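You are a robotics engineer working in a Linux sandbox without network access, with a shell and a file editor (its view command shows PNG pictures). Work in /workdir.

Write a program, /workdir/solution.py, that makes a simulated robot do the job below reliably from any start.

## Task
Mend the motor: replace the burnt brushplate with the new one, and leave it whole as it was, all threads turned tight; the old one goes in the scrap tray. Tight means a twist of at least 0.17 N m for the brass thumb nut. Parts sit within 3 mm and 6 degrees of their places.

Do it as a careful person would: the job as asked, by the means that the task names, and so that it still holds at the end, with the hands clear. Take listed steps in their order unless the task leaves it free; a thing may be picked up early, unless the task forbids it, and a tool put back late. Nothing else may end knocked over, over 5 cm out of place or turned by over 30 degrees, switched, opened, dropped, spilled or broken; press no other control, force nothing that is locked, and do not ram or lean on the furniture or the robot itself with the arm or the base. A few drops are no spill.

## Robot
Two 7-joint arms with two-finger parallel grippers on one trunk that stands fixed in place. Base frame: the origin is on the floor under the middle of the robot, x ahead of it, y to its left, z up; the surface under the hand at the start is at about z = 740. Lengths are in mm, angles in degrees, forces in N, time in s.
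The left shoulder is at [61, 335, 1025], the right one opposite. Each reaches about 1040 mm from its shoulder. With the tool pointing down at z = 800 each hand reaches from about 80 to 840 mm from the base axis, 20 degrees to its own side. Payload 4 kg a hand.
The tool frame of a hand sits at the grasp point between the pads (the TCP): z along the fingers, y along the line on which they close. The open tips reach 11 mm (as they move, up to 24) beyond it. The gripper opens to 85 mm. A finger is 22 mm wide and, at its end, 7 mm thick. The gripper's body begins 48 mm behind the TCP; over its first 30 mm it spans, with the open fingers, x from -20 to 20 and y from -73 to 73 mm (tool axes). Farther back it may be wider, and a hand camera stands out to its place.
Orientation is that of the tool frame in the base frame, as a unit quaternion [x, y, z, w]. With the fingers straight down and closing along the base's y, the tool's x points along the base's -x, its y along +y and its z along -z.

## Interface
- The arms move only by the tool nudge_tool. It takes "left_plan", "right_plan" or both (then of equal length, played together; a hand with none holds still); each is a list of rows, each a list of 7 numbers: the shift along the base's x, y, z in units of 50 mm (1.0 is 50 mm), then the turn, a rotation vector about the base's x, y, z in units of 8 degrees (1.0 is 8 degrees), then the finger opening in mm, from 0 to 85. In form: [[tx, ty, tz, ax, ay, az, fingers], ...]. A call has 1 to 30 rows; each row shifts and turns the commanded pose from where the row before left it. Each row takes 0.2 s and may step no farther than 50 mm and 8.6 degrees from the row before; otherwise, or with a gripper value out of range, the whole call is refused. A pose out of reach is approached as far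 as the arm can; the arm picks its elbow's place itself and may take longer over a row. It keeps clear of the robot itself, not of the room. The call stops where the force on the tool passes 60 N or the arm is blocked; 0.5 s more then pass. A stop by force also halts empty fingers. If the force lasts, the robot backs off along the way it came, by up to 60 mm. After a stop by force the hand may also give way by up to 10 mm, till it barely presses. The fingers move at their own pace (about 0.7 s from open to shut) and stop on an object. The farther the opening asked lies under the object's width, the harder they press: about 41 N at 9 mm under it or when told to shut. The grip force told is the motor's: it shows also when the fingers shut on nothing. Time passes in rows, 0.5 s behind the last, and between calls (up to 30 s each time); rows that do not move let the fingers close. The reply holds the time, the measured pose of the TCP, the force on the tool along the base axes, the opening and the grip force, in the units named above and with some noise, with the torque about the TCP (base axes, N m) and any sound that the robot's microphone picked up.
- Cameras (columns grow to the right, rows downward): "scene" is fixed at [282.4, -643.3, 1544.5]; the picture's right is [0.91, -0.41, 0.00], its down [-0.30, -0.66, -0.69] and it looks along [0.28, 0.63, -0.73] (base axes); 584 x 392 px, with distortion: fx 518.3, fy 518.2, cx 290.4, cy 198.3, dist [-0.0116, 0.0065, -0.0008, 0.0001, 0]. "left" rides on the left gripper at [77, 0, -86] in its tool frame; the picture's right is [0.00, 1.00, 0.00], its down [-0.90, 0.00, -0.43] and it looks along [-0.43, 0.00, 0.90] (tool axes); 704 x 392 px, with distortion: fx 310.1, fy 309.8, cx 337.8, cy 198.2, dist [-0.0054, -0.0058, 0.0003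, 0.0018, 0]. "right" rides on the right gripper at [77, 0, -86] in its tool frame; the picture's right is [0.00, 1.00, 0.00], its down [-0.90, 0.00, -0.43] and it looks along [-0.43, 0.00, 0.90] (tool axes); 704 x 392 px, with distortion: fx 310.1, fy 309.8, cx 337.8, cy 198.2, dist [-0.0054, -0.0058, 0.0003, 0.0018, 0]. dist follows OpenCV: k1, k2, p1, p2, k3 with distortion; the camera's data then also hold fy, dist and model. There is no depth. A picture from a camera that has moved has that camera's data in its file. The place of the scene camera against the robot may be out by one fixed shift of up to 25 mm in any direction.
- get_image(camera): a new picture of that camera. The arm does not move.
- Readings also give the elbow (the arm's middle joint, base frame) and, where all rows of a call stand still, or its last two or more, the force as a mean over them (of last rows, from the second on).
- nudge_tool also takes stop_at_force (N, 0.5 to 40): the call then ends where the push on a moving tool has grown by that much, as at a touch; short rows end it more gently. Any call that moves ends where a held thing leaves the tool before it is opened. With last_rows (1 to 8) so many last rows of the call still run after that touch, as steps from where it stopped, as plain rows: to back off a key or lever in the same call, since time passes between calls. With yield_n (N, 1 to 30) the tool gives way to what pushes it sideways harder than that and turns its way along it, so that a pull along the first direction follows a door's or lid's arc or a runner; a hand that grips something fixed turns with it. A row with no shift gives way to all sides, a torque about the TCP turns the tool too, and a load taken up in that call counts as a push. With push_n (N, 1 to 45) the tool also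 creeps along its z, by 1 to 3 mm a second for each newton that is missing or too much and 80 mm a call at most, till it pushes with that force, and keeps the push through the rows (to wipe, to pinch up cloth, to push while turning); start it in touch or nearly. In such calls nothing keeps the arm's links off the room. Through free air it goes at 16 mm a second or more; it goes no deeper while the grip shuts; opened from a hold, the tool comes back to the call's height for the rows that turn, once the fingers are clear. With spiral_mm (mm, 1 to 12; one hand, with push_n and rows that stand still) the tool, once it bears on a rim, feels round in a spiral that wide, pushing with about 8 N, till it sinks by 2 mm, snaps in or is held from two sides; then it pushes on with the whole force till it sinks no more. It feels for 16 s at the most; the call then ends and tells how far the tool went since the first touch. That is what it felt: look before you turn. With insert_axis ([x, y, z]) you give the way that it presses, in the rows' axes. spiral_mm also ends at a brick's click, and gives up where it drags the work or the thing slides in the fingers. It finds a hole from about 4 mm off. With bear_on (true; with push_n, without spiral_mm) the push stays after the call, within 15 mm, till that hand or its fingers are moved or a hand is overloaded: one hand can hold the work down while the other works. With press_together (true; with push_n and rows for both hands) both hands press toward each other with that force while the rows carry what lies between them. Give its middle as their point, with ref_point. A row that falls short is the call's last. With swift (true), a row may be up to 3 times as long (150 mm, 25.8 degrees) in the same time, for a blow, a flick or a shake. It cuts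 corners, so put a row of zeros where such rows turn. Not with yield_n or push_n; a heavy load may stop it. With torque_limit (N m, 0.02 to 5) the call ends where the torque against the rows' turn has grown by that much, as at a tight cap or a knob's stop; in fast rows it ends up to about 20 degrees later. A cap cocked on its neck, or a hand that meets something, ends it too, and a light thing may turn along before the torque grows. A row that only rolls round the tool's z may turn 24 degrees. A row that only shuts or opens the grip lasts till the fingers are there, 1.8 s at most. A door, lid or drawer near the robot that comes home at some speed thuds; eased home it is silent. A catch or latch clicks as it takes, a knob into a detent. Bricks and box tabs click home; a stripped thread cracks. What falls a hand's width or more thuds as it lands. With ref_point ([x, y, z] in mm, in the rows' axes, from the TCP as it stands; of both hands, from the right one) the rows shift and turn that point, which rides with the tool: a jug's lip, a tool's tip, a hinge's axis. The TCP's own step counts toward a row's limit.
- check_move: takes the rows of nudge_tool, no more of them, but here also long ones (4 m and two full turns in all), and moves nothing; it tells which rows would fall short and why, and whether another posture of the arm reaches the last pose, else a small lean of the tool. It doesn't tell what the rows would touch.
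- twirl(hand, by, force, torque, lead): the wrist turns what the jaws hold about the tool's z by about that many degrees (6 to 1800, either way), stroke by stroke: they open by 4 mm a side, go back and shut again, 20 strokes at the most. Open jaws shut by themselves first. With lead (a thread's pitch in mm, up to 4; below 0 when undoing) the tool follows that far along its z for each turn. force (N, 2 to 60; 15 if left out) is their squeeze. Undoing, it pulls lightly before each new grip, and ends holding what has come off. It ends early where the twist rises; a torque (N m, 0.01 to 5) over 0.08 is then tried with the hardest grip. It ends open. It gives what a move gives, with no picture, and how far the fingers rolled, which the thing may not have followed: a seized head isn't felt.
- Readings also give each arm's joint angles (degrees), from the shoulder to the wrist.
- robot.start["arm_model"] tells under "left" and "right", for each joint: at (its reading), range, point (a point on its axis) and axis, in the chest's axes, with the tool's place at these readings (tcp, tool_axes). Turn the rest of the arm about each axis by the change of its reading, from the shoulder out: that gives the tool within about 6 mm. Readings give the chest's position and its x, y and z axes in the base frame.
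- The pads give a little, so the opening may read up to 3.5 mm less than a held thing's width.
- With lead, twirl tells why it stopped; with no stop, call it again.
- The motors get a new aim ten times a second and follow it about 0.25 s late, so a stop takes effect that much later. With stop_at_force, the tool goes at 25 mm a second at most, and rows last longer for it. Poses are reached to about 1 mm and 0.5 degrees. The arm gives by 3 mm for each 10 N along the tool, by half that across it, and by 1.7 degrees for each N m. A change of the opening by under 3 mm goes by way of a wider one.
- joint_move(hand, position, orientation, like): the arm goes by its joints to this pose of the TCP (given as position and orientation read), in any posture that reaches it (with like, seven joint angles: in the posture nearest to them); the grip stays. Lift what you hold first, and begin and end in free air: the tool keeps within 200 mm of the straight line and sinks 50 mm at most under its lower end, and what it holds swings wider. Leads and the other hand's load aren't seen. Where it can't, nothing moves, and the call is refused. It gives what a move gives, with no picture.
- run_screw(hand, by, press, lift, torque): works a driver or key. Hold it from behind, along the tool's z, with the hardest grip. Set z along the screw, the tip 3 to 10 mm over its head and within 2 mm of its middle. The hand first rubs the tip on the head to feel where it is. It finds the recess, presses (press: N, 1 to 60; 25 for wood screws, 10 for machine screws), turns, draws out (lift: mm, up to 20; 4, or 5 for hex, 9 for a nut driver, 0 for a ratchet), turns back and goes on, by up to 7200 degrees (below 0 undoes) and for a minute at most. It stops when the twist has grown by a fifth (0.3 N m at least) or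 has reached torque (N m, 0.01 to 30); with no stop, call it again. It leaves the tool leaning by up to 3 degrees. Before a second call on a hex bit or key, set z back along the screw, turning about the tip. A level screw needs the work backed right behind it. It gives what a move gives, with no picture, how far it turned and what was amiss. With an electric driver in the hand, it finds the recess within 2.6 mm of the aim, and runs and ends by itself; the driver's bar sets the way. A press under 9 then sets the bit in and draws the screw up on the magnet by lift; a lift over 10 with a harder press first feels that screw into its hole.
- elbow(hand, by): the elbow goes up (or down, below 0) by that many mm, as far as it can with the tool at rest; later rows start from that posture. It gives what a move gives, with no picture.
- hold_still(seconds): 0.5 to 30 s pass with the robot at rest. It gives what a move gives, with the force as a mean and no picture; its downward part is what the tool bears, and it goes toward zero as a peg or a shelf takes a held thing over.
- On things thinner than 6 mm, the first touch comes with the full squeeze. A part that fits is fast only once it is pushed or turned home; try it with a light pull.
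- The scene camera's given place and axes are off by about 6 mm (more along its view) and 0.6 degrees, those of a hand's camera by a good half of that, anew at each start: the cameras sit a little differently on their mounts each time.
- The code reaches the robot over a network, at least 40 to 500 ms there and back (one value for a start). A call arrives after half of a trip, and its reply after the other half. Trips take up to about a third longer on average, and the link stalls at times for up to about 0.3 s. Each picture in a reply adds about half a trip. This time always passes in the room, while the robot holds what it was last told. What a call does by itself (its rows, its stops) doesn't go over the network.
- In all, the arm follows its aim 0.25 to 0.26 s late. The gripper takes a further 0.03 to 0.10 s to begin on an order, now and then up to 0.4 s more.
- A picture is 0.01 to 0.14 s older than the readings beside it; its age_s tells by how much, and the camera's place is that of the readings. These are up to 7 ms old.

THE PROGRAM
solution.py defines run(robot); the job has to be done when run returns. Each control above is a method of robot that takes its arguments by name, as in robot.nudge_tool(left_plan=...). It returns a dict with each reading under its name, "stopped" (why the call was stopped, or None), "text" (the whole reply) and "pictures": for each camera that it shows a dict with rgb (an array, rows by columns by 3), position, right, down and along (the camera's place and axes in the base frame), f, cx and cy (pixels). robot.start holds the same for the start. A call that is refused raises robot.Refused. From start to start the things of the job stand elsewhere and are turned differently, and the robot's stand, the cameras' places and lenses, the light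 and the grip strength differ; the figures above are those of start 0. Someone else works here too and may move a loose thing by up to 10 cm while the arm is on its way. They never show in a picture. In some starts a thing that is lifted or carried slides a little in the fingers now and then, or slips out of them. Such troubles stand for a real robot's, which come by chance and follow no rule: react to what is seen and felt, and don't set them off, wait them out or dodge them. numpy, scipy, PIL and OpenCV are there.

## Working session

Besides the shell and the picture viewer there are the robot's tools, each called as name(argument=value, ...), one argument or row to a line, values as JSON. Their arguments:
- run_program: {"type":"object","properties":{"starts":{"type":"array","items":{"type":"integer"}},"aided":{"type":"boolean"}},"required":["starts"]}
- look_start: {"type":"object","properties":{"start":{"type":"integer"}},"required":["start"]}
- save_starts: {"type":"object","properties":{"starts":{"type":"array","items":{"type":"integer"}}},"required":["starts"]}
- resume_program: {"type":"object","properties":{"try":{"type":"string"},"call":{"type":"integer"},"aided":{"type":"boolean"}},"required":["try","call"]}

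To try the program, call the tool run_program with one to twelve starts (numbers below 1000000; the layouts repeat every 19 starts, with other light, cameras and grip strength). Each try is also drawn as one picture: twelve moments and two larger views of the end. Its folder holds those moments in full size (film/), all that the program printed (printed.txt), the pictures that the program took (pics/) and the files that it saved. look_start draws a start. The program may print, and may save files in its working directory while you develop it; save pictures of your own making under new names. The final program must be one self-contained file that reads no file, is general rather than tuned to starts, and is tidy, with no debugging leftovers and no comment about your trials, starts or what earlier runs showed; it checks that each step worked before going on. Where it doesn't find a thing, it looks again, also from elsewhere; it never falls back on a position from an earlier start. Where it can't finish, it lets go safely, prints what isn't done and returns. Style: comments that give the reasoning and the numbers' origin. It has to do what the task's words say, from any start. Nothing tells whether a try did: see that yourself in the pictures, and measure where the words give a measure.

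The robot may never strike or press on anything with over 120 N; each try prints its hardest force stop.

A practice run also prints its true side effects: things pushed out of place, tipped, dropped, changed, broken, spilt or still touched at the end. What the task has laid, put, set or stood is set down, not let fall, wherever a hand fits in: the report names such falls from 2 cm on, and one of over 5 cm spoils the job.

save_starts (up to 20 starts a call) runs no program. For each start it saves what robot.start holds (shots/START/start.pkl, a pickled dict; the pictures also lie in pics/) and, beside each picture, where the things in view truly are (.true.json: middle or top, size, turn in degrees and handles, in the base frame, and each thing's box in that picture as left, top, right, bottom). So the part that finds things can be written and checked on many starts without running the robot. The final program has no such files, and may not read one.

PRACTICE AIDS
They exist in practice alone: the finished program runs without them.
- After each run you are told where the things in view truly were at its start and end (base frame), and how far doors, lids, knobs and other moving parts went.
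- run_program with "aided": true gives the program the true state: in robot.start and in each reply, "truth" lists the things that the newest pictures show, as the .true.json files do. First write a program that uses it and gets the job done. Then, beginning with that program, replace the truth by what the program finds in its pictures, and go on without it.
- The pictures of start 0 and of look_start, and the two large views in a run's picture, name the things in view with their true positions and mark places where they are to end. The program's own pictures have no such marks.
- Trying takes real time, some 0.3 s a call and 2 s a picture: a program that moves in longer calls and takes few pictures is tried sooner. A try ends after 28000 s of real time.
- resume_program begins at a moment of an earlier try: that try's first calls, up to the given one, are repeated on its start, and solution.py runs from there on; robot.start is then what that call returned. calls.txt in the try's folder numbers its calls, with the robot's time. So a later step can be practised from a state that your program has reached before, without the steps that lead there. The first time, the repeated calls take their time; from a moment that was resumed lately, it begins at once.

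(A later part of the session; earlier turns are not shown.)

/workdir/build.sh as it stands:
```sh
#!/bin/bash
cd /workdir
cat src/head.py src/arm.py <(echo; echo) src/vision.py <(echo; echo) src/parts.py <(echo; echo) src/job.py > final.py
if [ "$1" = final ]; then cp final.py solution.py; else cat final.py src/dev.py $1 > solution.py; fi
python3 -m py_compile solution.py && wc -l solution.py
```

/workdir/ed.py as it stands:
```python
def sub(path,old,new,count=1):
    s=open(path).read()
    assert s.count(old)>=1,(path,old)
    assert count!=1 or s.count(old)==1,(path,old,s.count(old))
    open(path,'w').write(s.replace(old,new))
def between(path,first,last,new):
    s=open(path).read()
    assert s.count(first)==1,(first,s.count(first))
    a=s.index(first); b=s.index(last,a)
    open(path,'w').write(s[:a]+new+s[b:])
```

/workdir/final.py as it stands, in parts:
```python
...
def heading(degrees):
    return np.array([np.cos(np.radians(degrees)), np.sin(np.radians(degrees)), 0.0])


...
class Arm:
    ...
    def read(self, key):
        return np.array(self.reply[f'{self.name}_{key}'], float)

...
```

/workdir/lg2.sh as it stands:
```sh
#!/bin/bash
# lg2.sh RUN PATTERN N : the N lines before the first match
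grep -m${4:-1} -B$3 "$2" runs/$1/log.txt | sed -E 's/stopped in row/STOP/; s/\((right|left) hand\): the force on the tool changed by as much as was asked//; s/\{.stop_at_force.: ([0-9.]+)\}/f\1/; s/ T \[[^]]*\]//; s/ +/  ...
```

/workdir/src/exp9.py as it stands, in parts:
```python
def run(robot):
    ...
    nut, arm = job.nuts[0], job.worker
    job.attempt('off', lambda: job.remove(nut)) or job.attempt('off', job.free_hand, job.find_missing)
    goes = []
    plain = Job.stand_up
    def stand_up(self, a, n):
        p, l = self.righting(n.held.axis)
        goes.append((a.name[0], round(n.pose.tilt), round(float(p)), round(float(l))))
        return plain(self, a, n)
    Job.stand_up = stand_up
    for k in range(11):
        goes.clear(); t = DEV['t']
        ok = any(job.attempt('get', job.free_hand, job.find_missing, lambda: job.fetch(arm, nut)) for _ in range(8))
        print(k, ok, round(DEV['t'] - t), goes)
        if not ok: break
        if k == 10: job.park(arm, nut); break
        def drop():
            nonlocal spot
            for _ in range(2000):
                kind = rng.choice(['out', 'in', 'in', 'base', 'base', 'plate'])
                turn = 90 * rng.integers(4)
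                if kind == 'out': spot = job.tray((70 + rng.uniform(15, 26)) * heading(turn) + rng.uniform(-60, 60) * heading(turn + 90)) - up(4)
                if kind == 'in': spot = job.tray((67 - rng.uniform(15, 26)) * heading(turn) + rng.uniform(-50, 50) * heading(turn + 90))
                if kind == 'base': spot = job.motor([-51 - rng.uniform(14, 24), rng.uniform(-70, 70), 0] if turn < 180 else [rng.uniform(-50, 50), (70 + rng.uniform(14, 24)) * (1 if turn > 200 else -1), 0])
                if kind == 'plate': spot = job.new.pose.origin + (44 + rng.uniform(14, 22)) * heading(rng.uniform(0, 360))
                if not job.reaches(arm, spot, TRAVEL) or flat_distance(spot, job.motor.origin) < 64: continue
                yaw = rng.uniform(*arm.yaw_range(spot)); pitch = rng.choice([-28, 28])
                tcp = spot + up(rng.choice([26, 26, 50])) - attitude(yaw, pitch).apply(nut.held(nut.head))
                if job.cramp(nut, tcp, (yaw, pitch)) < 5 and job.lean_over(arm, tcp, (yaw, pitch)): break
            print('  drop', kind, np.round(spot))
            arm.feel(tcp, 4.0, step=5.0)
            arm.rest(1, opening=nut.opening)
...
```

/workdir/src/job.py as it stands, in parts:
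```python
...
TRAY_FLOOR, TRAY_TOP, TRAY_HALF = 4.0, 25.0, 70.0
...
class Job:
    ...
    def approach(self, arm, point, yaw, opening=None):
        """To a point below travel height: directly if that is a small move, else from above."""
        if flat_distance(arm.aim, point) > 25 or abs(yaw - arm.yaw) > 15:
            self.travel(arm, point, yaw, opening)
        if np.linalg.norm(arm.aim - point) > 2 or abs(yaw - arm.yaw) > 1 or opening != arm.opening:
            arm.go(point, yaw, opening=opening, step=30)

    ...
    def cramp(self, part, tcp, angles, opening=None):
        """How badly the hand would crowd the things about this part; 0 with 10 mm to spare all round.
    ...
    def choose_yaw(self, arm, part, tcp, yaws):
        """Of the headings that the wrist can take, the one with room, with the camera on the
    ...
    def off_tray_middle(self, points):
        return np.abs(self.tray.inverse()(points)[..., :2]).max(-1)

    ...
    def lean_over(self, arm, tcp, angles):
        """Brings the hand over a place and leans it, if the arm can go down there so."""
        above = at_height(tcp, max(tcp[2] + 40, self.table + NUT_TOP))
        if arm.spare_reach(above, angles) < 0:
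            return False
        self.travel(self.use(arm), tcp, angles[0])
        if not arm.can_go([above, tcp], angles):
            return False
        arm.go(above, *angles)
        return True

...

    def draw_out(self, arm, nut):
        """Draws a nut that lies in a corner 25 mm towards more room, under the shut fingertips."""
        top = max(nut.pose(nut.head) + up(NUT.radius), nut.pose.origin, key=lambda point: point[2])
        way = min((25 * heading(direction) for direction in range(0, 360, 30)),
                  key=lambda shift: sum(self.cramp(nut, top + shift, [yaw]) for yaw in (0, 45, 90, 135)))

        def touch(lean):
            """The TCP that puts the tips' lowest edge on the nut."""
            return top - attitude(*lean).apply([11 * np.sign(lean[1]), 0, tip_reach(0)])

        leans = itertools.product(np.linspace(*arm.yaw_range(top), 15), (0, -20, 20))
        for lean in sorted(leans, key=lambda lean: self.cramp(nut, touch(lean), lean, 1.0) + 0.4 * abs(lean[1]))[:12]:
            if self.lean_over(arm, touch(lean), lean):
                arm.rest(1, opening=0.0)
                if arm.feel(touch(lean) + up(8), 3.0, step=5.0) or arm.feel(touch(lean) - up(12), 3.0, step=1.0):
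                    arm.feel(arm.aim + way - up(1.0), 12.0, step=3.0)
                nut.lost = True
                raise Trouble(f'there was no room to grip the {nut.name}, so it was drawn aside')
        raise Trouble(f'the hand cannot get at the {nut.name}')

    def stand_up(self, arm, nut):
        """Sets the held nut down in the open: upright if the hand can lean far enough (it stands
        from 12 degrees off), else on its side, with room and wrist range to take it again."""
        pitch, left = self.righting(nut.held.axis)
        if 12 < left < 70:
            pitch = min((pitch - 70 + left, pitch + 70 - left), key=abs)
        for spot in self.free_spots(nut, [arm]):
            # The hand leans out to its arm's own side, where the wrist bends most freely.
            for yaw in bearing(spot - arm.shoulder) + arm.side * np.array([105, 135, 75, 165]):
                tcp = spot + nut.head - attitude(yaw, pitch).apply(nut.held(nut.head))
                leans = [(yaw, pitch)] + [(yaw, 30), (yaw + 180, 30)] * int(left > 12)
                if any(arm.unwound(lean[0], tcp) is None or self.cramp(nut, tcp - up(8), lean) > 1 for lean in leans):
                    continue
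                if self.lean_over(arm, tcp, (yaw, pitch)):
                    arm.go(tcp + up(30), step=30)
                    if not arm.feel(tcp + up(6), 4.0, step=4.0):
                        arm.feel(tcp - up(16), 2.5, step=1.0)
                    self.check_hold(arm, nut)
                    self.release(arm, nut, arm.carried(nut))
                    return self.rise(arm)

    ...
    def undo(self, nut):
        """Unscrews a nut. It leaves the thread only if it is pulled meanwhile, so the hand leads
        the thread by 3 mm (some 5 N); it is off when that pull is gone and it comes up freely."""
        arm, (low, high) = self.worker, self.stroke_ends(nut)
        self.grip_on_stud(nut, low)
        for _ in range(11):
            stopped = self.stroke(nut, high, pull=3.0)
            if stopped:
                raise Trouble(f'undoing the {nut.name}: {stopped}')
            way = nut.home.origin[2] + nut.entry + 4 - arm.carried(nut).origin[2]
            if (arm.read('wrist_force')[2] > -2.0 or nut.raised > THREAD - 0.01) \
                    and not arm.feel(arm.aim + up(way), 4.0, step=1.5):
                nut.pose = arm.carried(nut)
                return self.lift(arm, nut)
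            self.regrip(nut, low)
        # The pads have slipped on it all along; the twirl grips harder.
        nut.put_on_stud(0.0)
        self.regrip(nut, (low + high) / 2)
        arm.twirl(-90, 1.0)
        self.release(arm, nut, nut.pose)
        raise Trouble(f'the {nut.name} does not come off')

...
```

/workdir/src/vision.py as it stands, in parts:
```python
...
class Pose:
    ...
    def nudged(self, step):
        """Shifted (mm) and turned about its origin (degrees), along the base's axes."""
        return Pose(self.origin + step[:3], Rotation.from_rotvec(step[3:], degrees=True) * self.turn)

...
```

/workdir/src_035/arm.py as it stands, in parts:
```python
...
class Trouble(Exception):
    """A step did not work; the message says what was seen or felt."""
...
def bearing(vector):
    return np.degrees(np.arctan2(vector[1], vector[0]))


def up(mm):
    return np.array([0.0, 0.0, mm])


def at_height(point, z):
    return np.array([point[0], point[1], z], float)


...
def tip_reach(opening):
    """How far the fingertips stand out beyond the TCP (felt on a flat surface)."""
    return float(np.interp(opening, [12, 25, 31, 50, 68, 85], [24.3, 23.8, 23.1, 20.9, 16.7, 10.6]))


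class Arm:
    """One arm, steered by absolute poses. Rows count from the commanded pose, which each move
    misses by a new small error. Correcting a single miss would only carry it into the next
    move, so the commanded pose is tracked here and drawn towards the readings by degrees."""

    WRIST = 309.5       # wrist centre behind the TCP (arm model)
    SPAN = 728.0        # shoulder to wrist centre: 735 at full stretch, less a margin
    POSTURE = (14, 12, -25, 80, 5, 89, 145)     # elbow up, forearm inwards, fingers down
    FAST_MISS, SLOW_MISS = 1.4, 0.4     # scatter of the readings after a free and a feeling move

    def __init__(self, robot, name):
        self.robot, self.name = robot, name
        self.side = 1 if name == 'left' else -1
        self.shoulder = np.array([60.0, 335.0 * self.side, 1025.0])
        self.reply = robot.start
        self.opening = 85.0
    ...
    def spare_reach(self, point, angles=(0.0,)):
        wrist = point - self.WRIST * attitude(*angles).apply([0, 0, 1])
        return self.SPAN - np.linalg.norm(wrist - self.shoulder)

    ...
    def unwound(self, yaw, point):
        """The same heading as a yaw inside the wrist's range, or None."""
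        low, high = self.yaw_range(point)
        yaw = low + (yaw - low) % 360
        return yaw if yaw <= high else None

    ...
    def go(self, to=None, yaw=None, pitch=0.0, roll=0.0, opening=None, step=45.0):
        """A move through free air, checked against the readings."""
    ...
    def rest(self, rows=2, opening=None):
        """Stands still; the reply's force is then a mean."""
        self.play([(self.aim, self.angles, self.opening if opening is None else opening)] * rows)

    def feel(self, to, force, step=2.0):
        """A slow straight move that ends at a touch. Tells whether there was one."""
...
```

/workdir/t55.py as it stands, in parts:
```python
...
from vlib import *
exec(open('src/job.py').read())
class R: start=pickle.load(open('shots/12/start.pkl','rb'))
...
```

```bash
cd /workdir && for s in 5 14 17; do echo == $s; grep -E "< confirm|f12.0|check_tray|list_parts|fingers met" runs/038_start$s/log.txt | tail -18 | sed -E 's/ T \[[^]]*\]//; s/ +/ /g; s/J7.*\]//' | cut -c1-200; grep -B1 "drawn aside" runs/038_start$s/log.txt | grep nudge | sed -E 's/ T \[[^]]*\]//; s/ +/ /g; s/J7[^]]*\]//' | cut -c1-220; grep list_parts runs/038_start$s/log.txt | tail -1; done
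```

```text
== 5
[ 56 138.3] < confirm right nut: err [ 0.1 0.5 -0.1] yaw 0.0 tilt 0.0 | true [525.0, -140.0, 753.0] -79.0 0
[ 60 143.1] < confirm right nut: err [-0.4 0.6 -0.1] yaw 0.0 tilt 0.0 | true [525.0, -140.0, 753.0] -79.0 0
[ 85 189.0] < confirm right nut: err [-1. 0.3 0.1] yaw 0.0 tilt 90.0 | true [597.0, -336.0, 756.0] -55.0 90
[112 233.6] < confirm right nut: err [-0.6 -0.1 -0.1] yaw 0.0 tilt 0.0 | true [526.0, -142.0, 753.0] 22.0 0
[134 272.9] < confirm right nut: err [-0.6 0.3 -0.2] yaw 0.0 tilt 70.5 | true [598.0, -142.0, 751.0] -56.0 70
[160 312.8] < confirm right nut: err [ 0.2 -0.3 -0.1] yaw 0.0 tilt 0.0 | true [523.0, -140.0, 753.0] 112.0 0
[183 353.4] < confirm right nut: err [-0.5 -0.4 0.1] yaw 0.0 tilt 90.0 | true [570.0, -353.0, 752.0] -63.0 90
[209 394.7] < confirm right nut: err [-0.2 -0.1 -0.2] yaw 0.0 tilt 70.5 | true [548.0, -166.0, 751.0] 53.0 71
[246 453.1] < confirm right nut: err [-0.9 0.9 -0.2] yaw 0.0 tilt 70.5 | true [504.0, -21.0, 751.0] -19.0 71
[273 499.5] < confirm right nut: err [ 0.2 0.4 -0.1] yaw 0.0 tilt 0.0 | true [524.0, -140.0, 753.0] 142.0 0
[297 542.1] < confirm right nut: err [-0.1 -0. 0.1] yaw 0.0 tilt 90.0 | true [576.0, -300.0, 756.0] -145.0 90
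[315 579.2] < confirm right nut: err [ 0.6 -0.6 0.1] yaw 0.0 tilt 90.0 | true [594.0, -311.0, 756.0] -144.0 90
[334 618.3] < confirm right nut: err [ 0.7 -0.5 0.1] yaw 0.0 tilt 90.0 | true [599.0, -324.0, 756.0] -144.0 90
[355 660.3] < confirm right nut: err [ 0.3 -0.5 0.1] yaw 0.0 tilt 90.0 | true [599.0, -324.0, 756.0] -143.0 90
[376 703.2] < confirm right nut: err [-0.3 -0.9 0.1] yaw 0.0 tilt 90.0 | true [583.0, -319.0, 756.0] -143.0 90
[394 740.0] < confirm right nut: err [ 0.4 -0.8 0.1] yaw 0.0 tilt 90.0 | true [583.0, -319.0, 756.0] -143.0 90
[410 773.2] < confirm right nut: err [ 0.4 0.4 -0.2] yaw 0.0 tilt 70.5 | true [584.0, -329.0, 755.0] -136.0 70
[428 808.8] < confirm right nut: err [ 0.1 0.2 -0.2] yaw 0.0 tilt 70.5 | true [584.0, -329.0, 755.0] -136.0 70
[307 564.6] nudge r 9 {'stop_at_force': 12.0} [ 592.8 -307.6 792.1] d [-0.9 -0.6 1.1] [128.6 0.2 -0.2] F [-1.0, 0.6, 4.5] gap 0.1 18.9 
[323 598.6] nudge r 9 {'stop_at_force': 12.0} [ 611.9 -317.1 792.8] d [-0.7 0.4 1.9] [127.3 -0. -0.3] F [-0.2, 1.3, 4.2] gap 0.0 26.9 
[344 641.3] nudge r 9 {'stop_at_force': 12.0} [ 569.4 -319.2 791.7] d [-0.7 -0.4 0.8] [125.9 -0. -0.2] F [-0.5, 0.3, 0.1] gap 0.0 27.4 
[365 683.7] nudge r 9 {'stop_at_force': 12.0} [ 568.4 -319.4 792. ] d [-0.6 -0. 1.2] [125.9 -0.2 -0.2] F [2.7, -0.1, 2.8] gap 0.0 27.7 
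[386 725.9] nudge r 9 {'stop_at_force': 12.0} [ 599.2 -327.8 790.5] d [-0.8 -0.5 -0.6] [126.4 -0.2 -0.1] F [-0.4, 1.4, -0.5] gap 0.0 21.0 
[402 759.7] nudge r 9 {'stop_at_force': 12.0} [ 600.5 -326.1 792.7] d [-0.2 0.6 1.6] [126.5 -0.1 -0.2] F [-0.2, 0.9, 2.7] gap 0.0 19.8 
[419 793.8] nudge r 9 {'stop_at_force': 12.0} [ 605.4 -322.3 793.5] d [-0.5 0.1 0.2] [79.4 0.2 0. ] F [-0.7, -0.6, -0.9] gap 0.0 27.1 
[437 830.1] nudge r 9 {'stop_at_force': 12.0} [ 603.6 -324.1 795.2] d [-0.2 -0.3 2.1] [56.2 -0.1 -0.1] F [-0.5, 1.8, 3.2] gap 0.0 18.7 
[ 17   24.7]   < list_parts (array([530.4, 165.6, 739.9]), False, array([ 641.2, -311.4,  743.9]))
== 14
[135 253.2] < confirm right nut: err [-0.4 0.2 -0.2] yaw 0.0 tilt 0.0 | true [395.0, -79.0, 753.0] 38.0 0
[155 280.1] < confirm right nut: err [-0.1 0.2 -0.2] yaw 0.0 tilt 180.0 | true [336.0, 100.0, 753.0] 115.0 180
[180 317.6] < confirm right nut: err [ 0.1 0.3 -0.3] yaw 0.0 tilt 70.5 | true [431.0, -156.0, 751.0] 7.0 70
[184 322.5] < confirm right nut: err [ 0.1 -0. -0.3] yaw 0.0 tilt 70.5 | true [431.0, -156.0, 751.0] 7.0 70
[210 360.3] < confirm right nut: err [ 0.1 -0.3 -0.2] yaw 0.0 tilt 0.0 | true [395.0, -79.0, 753.0] 8.0 0
[231 391.8] < confirm right nut: err [-0.2 0.4 -0.3] yaw 0.0 tilt 70.5 | true [612.0, -396.0, 751.0] -61.0 70
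[257 437.8] < confirm right nut: err [ 0.1 -0.3 -0.2] yaw 0.0 tilt 0.0 | true [395.0, -18.0, 753.0] 103.0 0
[278 474.8] < confirm right nut: err [-0.3 0.8 -0.3] yaw 0.0 tilt 70.5 | true [555.0, -265.0, 755.0] -129.0 70
[287 489.9] TROUBLE the fingers met something on the way to the right nut
[292 498.7] < confirm right nut: err [-0.4 0.3 -0.3] yaw 0.0 tilt 70.5 | true [555.0, -264.0, 755.0] -129.0 70
[309 530.0] < confirm right nut: err [-0.5 0.3 -0.3] yaw 0.0 tilt 70.5 | true [555.0, -264.0, 755.0] -129.0 70
[327 568.9] < confirm right nut: err [-0.3 0.4 -0.3] yaw 0.0 tilt 70.5 | true [558.0, -264.0, 755.0] -129.0 70
[336 581.9] TROUBLE the fingers met something on the way to the right nut
[341 587.8] < confirm right nut: err [ 0.4 0.3 -0.3] yaw 0.0 tilt 70.5 | true [557.0, -264.0, 755.0] -129.0 70
[350 601.4] TROUBLE the fingers met something on the way to the right nut
[355 607.3] < confirm right nut: err [-0.3 -0.3 -0.3] yaw 0.0 tilt 70.5 | true [558.0, -263.0, 755.0] -129.0 70
[373 645.8] < confirm right nut: err [-0.2 -0.2 -0.3] yaw 0.0 tilt 70.5 | true [559.0, -263.0, 755.0] -130.0 70
[391 685.1] < confirm right nut: err [ 0.2 0.5 -0.3] yaw 0.0 tilt 70.5 | true [562.0, -263.0, 755.0] -130.0 70
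[300 512.9] nudge r 9 {'stop_at_force': 12.0} [ 568.7 -278.6 794.6] d [-0.1 -0.1 1.3] [40.4 -0.1 0. ] F [-0.5, -0.3, -0.1] gap 0.0 25.1 
[318 551.5] nudge r 9 {'stop_at_force': 12.0} [ 568.5 -277.9 792.7] d [-0.3 0.3 -0.7] [40.2 -0. -0.1] F [-0.3, 0.0, 0.6] gap 0.0 27.4 
[364 628.4] nudge r 9 {'stop_at_force': 12.0} [ 570.4 -278.2 792.3] d [-1.3 -0.8 -1. ] [40.1 -0.1 -0.1] F [0.5, -0.6, 0.9] gap 0.0 27.3 
[382 667.8] nudge r 9 {'stop_at_force': 12.0} [ 571.7 -278. 793.1] d [-1. -0.5 -0. ] [40. -0.2 0.1] F [0.8, -0.3, 0.2] gap 0.0 19.4 
[400 707.0] nudge r 9 {'stop_at_force': 12.0} [ 576.1 -277.1 793.4] d [0.1 0.3 0.1] [40. -0. -0.1] F [0.9, -0.3, -0.1] gap 0.0 27.5 
[ 17   24.5]   < list_parts (array([439. , 112.9, 739.8]), False, array([ 607.3, -301.5,  743.8]))
== 17
[655 1101.3] < confirm right nut: err [-0.3 -0.3 0. ] yaw 0.0 tilt 70.5 | true [632.0, -97.0, 751.0] 21.0 70
[681 1141.5] < confirm right nut: err [-0.5 -0.4 0.1] yaw 0.0 tilt 0.0 | true [474.0, -89.0, 753.0] -149.0 0
[704 1183.1] < confirm right nut: err [-0.1 -0.5 0.1] yaw 0.0 tilt 180.0 | true [537.0, -309.0, 757.0] -84.0 180
[729 1222.3] < confirm right nut: err [ 0.1 -0.2 0. ] yaw 0.0 tilt 70.5 | true [481.0, -104.0, 751.0] 142.0 70
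[731 1224.0] < confirm right nut: err [-0. -0.6 0. ] yaw 0.0 tilt 70.5 | true [481.0, -104.0, 751.0] 142.0 70
[757 1266.4] < confirm right nut: err [-0. 0.5 0.1] yaw 0.0 tilt 0.0 | true [495.0, 110.0, 753.0] 75.0 0
[780 1308.0] < confirm right nut: err [-0.5 -0.1 0.3] yaw 0.0 tilt 90.0 | true [549.0, -181.0, 756.0] -149.0 90
[789 1322.0] TROUBLE the fingers met something on the way to the right nut
[794 1328.8] < confirm right nut: err [ 0.1 -0.3 0.3] yaw 0.0 tilt 90.0 | true [548.0, -181.0, 756.0] -148.0 90
[803 1343.4] TROUBLE the fingers met something on the way to the right nut
[808 1350.2] < confirm right nut: err [ 0.4 -0.3 0.3] yaw 0.0 tilt 90.0 | true [548.0, -181.0, 756.0] -148.0 90
[824 1375.4] < confirm right nut: err [ 0.1 -0.1 0.3] yaw 0.0 tilt 90.0 | true [561.0, -180.0, 756.0] -152.0 90
[840 1405.2] < confirm right nut: err [ 0.7 -1. 0.3] yaw 0.0 tilt 90.0 | true [560.0, -195.0, 756.0] -153.0 86
[849 1420.1] TROUBLE the fingers met something on the way to the right nut
[854 1427.0] < confirm right nut: err [-0.5 0.5 0.3] yaw 0.0 tilt 90.0 | true [562.0, -194.0, 756.0] -151.0 87
[872 1463.9] < confirm right nut: err [ 0.3 -0.5 0. ] yaw 0.0 tilt 70.5 | true [564.0, -197.0, 755.0] 165.0 70
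[881 1478.5] TROUBLE the fingers met something on the way to the right nut
[886 1485.3] < confirm right nut: err [ 0.2 -0.6 0. ] yaw 0.0 tilt 70.5 | true [564.0, -197.0, 755.0] 165.0 70
[577 967.1] nudge r 9 {'stop_at_force': 12.0} [ 511.6 -250.6 793.1] d [-0.5 -0.3 0.1] [41.7 0.1 0.1] F [0.1, -0.7, 1.3] gap 0.0 30.6 
[816 1366.1] nudge r 9 {'stop_at_force': 12.0} [ 543.7 -200.6 789.9] d [-0.6 -0.5 -1.1] [-33.5 0.1 -0.2] F [0.3, 0.1, -0.7] gap 0.2 32.2 
[832 1393.0] nudge r 9 {'stop_at_force': 12.0} [ 557. -196.9 794.8] d [0.1 1.6 3.9] [-125.7 -0.4 -0. ] F [-2.1, 2.0, 6.6] gap 0.1 32.3 
[863 1448.9] nudge r 9 {'stop_at_force': 12.0} [ 555.7 -211.4 791.9] d [-0.4 0.5 1.2] [94.6 0.1 -0.1] F [-0.3, -0.8, 1.4] gap 0.0 32.0 
[895 1508.0] nudge r 9 {'stop_at_force': 12.0} [ 560.4 -217.7 793.4] d [ 0.5 -0.4 0.2] [48.2 0.2 -0.2] F [-0.2, -0.3, 0.0] gap 0.0 31.9 
[ 18   30.8]   < list_parts (array([652.8, 198.7, 740.1]), False, array([ 550.9, -259.9,  744.1]))
```

```bash
cd /workdir && ./lg2.sh 038_start3 "does not reach" 16 1
```

```text
[427 726.1] picture confirm
[427 726.1] < confirm right nut: err [ 0.3 -0.2 0.1] yaw 0.0 tilt 90.0 | true [446.0, -367.0, 752.0] -84.0 90
[427 726.1] > take_aslant right nut
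[427 726.1] > lean_over
[428 728.1] nudge r 4 [ 430.3 -369.7 909.8] d [-1.3 -1.3 -0.1] [-22.8 0.2 -0.2] F [0.2, 0.3, -0.2] gap 85.1 0.1 J7 [112. 4. 49. 159.]
[429 732.5] nudge r 19 [ 436.7 -368.3 909.5] d [-1. -0.1 -0.4] [-173.7 0.1 -0. ] F [-0.4, -0.7, 0.6] gap 85.1 0.0 J7 [112. -11. 51. 24.]
[431 735.3] nudge r 5 [ 436.3 -368.9 863.8] d [-1.4 -0.7 0.9] [-173.4 -30. -0. ] F [0.5, -0.5, 0.0] gap 85.1 0.0 J7 [142. -57. -16. 77.]
[431 735.3] < lean_over ('right', (array([ 437.7, -368.2, 768. ]), (np.float64(-173.14782282149486), -30)), True)
[432 736.3] nudge r 2 [ 427.5 -369.4 863.2] d [-1.1 -0.1 0.2] [-173.4 -30. 0.1] F [0.3, 1.3, 0.3] gap 37.9 0.0 J7 [143. -56. -17. 76.]
[433 739.0] nudge r 16 f6.0 [ 430.3 -369.8 820. ] d [ 1.7 -0.5 36.1] [-173.2 -29.3 -0.4] F [0.5, -0.1, 0.0] gap 37.9 0.1 J7 [145. -69. -62. 95.] right hand out of reach, approached as far as the arm can: row 10 (row 10: joint 4 at its end (1 is at the shoulder
[434 739.8] nudge r 2 [ 431.4 -370.2 810.5] d [ 2.8 -0.9 26.6] [-173.3 -29.3 -0.3] F [0.1, -0.1, 0.8] gap 37.9 0.0 J7 [145. -67. -65. 95.] right hand out of reach, approached as far as the arm can: row 1 (row 1: joint 4 at its end (1 is at the shoulder); short
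[435 740.8] nudge r 2 [ 431.3 -370.2 810.5] d [ 2.7 -0.9 26.6] [-173.3 -29.3 -0.3] F [-0.1, 0.0, 0.1] gap 37.9 0.0 J7 [145. -67. -65. 95.]
[436 741.5] nudge r 3 [ 431.4 -370.3 804. ] d [ 2.8 -1. 20.1] [-173.3 -29.3 -0.4] F [0.2, -0.3, 0.0] gap 37.9 0.1 J7 [145. -66. -67. 95.] right hand out of reach, approached as far as the arm can: row 1 (row 1: joint 4 at its end (1 is at the shoulder); short 
[437 742.5] nudge r 2 [ 431.4 -370.4 804.1] d [ 2.8 -1.1 20.2] [-173.3 -29.3 -0.3] F [0.0, -0.7, -0.1] gap 37.9 0.1 J7 [145. -66. -67. 95.]
[438 743.3] nudge r 3 [ 432.8 -370.7 799.4] d [ 4.2 -1.4 15.5] [-173.3 -29.3 -0.3] F [0.5, -0.3, 0.2] gap 37.9 0.1 J7 [145. -66. -68. 95.] right hand out of reach, approached as far as the arm can: row 1 (row 1: joint 4 at its end (1 is at the shoulder); short
[439 744.2] nudge r 2 [ 432.6 -370.6 799.3] d [ 4. -1.3 15.4] [-173.3 -29.3 -0.3] F [0.4, -0.6, -1.0] gap 37.9 0.0 J7 [145. -65. -68. 95.]
[439 744.2] TROUBLE right arm does not reach [ 429. -369. 784.]
```

```bash
cd /workdir && cp -r src src_038 && cat > /tmp/e.py <<'EOF'
import sys; sys.path.insert(0,'/workdir')
from ed import *
J='src/job.py'
between(J,"    def draw_out(self, arm, nut):","        raise Trouble(f'the hand cannot get at the {nut.name}')\n",'''    def draw_out(self, arm, nut):
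        """A nut in a corner of the tray still stands 3 to 5 mm out over the wall. The fingertips
        nip it there, by its flat faces if it lies, and slide it to the tray's middle."""
        tcp = at_height(nut.pose(nut.head), self.table + TRAY_TOP + 0.8 + tip_reach(0))
        if self.off_tray_middle(tcp) > TRAY_HALF:
            raise Trouble(f'the hand cannot get at the {nut.name}')
        yaw = self.choose_yaw(arm, nut, tcp, [bearing(nut.pose.axis) + turn for turn in (-90, 90)])
        self.approach(arm, tcp + up(20), yaw, nut.opening)
        arm.feel(tcp, 3.0, step=1.5)
        arm.rest(1, opening=0.0)
        arm.feel(at_height(self.tray.origin, arm.aim[2] + 1), 8.0, step=4.0)
        arm.rest(1, opening=nut.opening)
        nut.pose = nut.pose.nudged([*(arm.aim - tcp)[:2], 0, 0, 0, 0])
        arm.go(arm.aim + up(20), step=8)
''')
sub(J,'''                if any(arm.unwound(lean[0], tcp) is None or self.cramp(nut, tcp - up(8), lean) > 1 for lean in leans):
''','''                lowest = at_height(tcp, self.table + tip_reach(nut.width))
                if any(arm.unwound(lean[0], tcp) is None or self.cramp(nut, lowest, lean) > 1 for lean in leans):
''')
sub(J,'''        if arm.spare_reach(above, angles) < 0:
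''','''        if not 0 < arm.spare_reach(above, angles) < arm.SPAN - arm.FOLDED:
''')
sub('src/arm.py','''    POSTURE = (14,''','''    FOLDED = 260.0      # the same with the elbow bent to its end, plus a margin
    POSTURE = (14,''')
EOF
cat ed.py; python3 /tmp/e.py; grep -n "def draw_out" -A18 src/job.py; grep -n "cramp(.*, 1.0)\|cramp(.*85.0)" src/job.py
```

```text
def sub(path,old,new,count=1):
    s=open(path).read()
    assert s.count(old)>=1,(path,old)
    assert count!=1 or s.count(old)==1,(path,old,s.count(old))
    open(path,'w').write(s.replace(old,new))
def between(path,first,last,new):
    s=open(path).read()
    assert s.count(first)==1,(first,s.count(first))
    a=s.index(first); b=s.index(last,a)
    open(path,'w').write(s[:a]+new+s[b:])
617:    def draw_out(self, arm, nut):
618-        """A nut in a corner of the tray still stands 3 to 5 mm out over the wall. The fingertips
619-        nip it there, by its flat faces if it lies, and slide it to the tray's middle."""
620-        tcp = at_height(nut.pose(nut.head), self.table + TRAY_TOP + 0.8 + tip_reach(0))
621-        if self.off_tray_middle(tcp) > TRAY_HALF:
622-            raise Trouble(f'the hand cannot get at the {nut.name}')
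623-        yaw = self.choose_yaw(arm, nut, tcp, [bearing(nut.pose.axis) + turn for turn in (-90, 90)])
624-        self.approach(arm, tcp + up(20), yaw, nut.opening)
625-        arm.feel(tcp, 3.0, step=1.5)
626-        arm.rest(1, opening=0.0)
627-        arm.feel(at_height(self.tray.origin, arm.aim[2] + 1), 8.0, step=4.0)
628-        arm.rest(1, opening=nut.opening)
629-        nut.pose = nut.pose.nudged([*(arm.aim - tcp)[:2], 0, 0, 0, 0])
630-        arm.go(arm.aim + up(20), step=8)
631-        raise Trouble(f'the hand cannot get at the {nut.name}')
632-
633-    def stand_up(self, arm, nut):
634-        """Sets the held nut down in the open: upright if the hand can lean far enough (it stands
635-        from 12 degrees off), else on its side, with room and wrist range to take it again."""
374:            if self.cramp(part, point, [yaw], 85.0):
```

```bash
cd /workdir && sed -i '631d' src/job.py && sed -n 626,634p src/job.py && python3 - <<'EOF'
s=open('/workdir/src/exp9.py').read()
s=s.replace("['out', 'in', 'in', 'base', 'base', 'plate']","['out', 'in', 'corner', 'corner', 'corner', 'base', 'plate']")
s=s.replace("                if kind == 'base'","                if kind == 'corner': spot = job.tray((67 - rng.uniform(15, 24)) * heading(turn) + (67 - rng.uniform(15, 24)) * heading(turn + 90))\n                if kind == 'base'",1)
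s=s.replace("up(rng.choice([26, 26, 50]))","up(rng.choice([26, 26, 50]) if kind != 'corner' else 42)")
s=s.replace("range(11)","range(9)").replace("k == 10","k == 8").replace("+ 5)","+ 6)")
s=s.replace("    Job.stand_up = stand_up\n","""    Job.stand_up = stand_up
    drawn = Job.draw_out
    def draw_out(self, a, n):
        goes.append(('draw', round(n.pose.tilt)))
        return drawn(self, a, n)
    Job.draw_out = draw_out
""")
open('/workdir/src/exp10.py','w').write(s)
EOF
./build.sh src/exp10.py
```

```text
        arm.rest(1, opening=0.0)
        arm.feel(at_height(self.tray.origin, arm.aim[2] + 1), 8.0, step=4.0)
        arm.rest(1, opening=nut.opening)
        nut.pose = nut.pose.nudged([*(arm.aim - tcp)[:2], 0, 0, 0, 0])
        arm.go(arm.aim + up(20), step=8)

    def stand_up(self, arm, nut):
        """Sets the held nut down in the open: upright if the hand can lean far enough (it stands
        from 12 degrees off), else on its side, with room and wrist range to take it again."""
1966 solution.py
```

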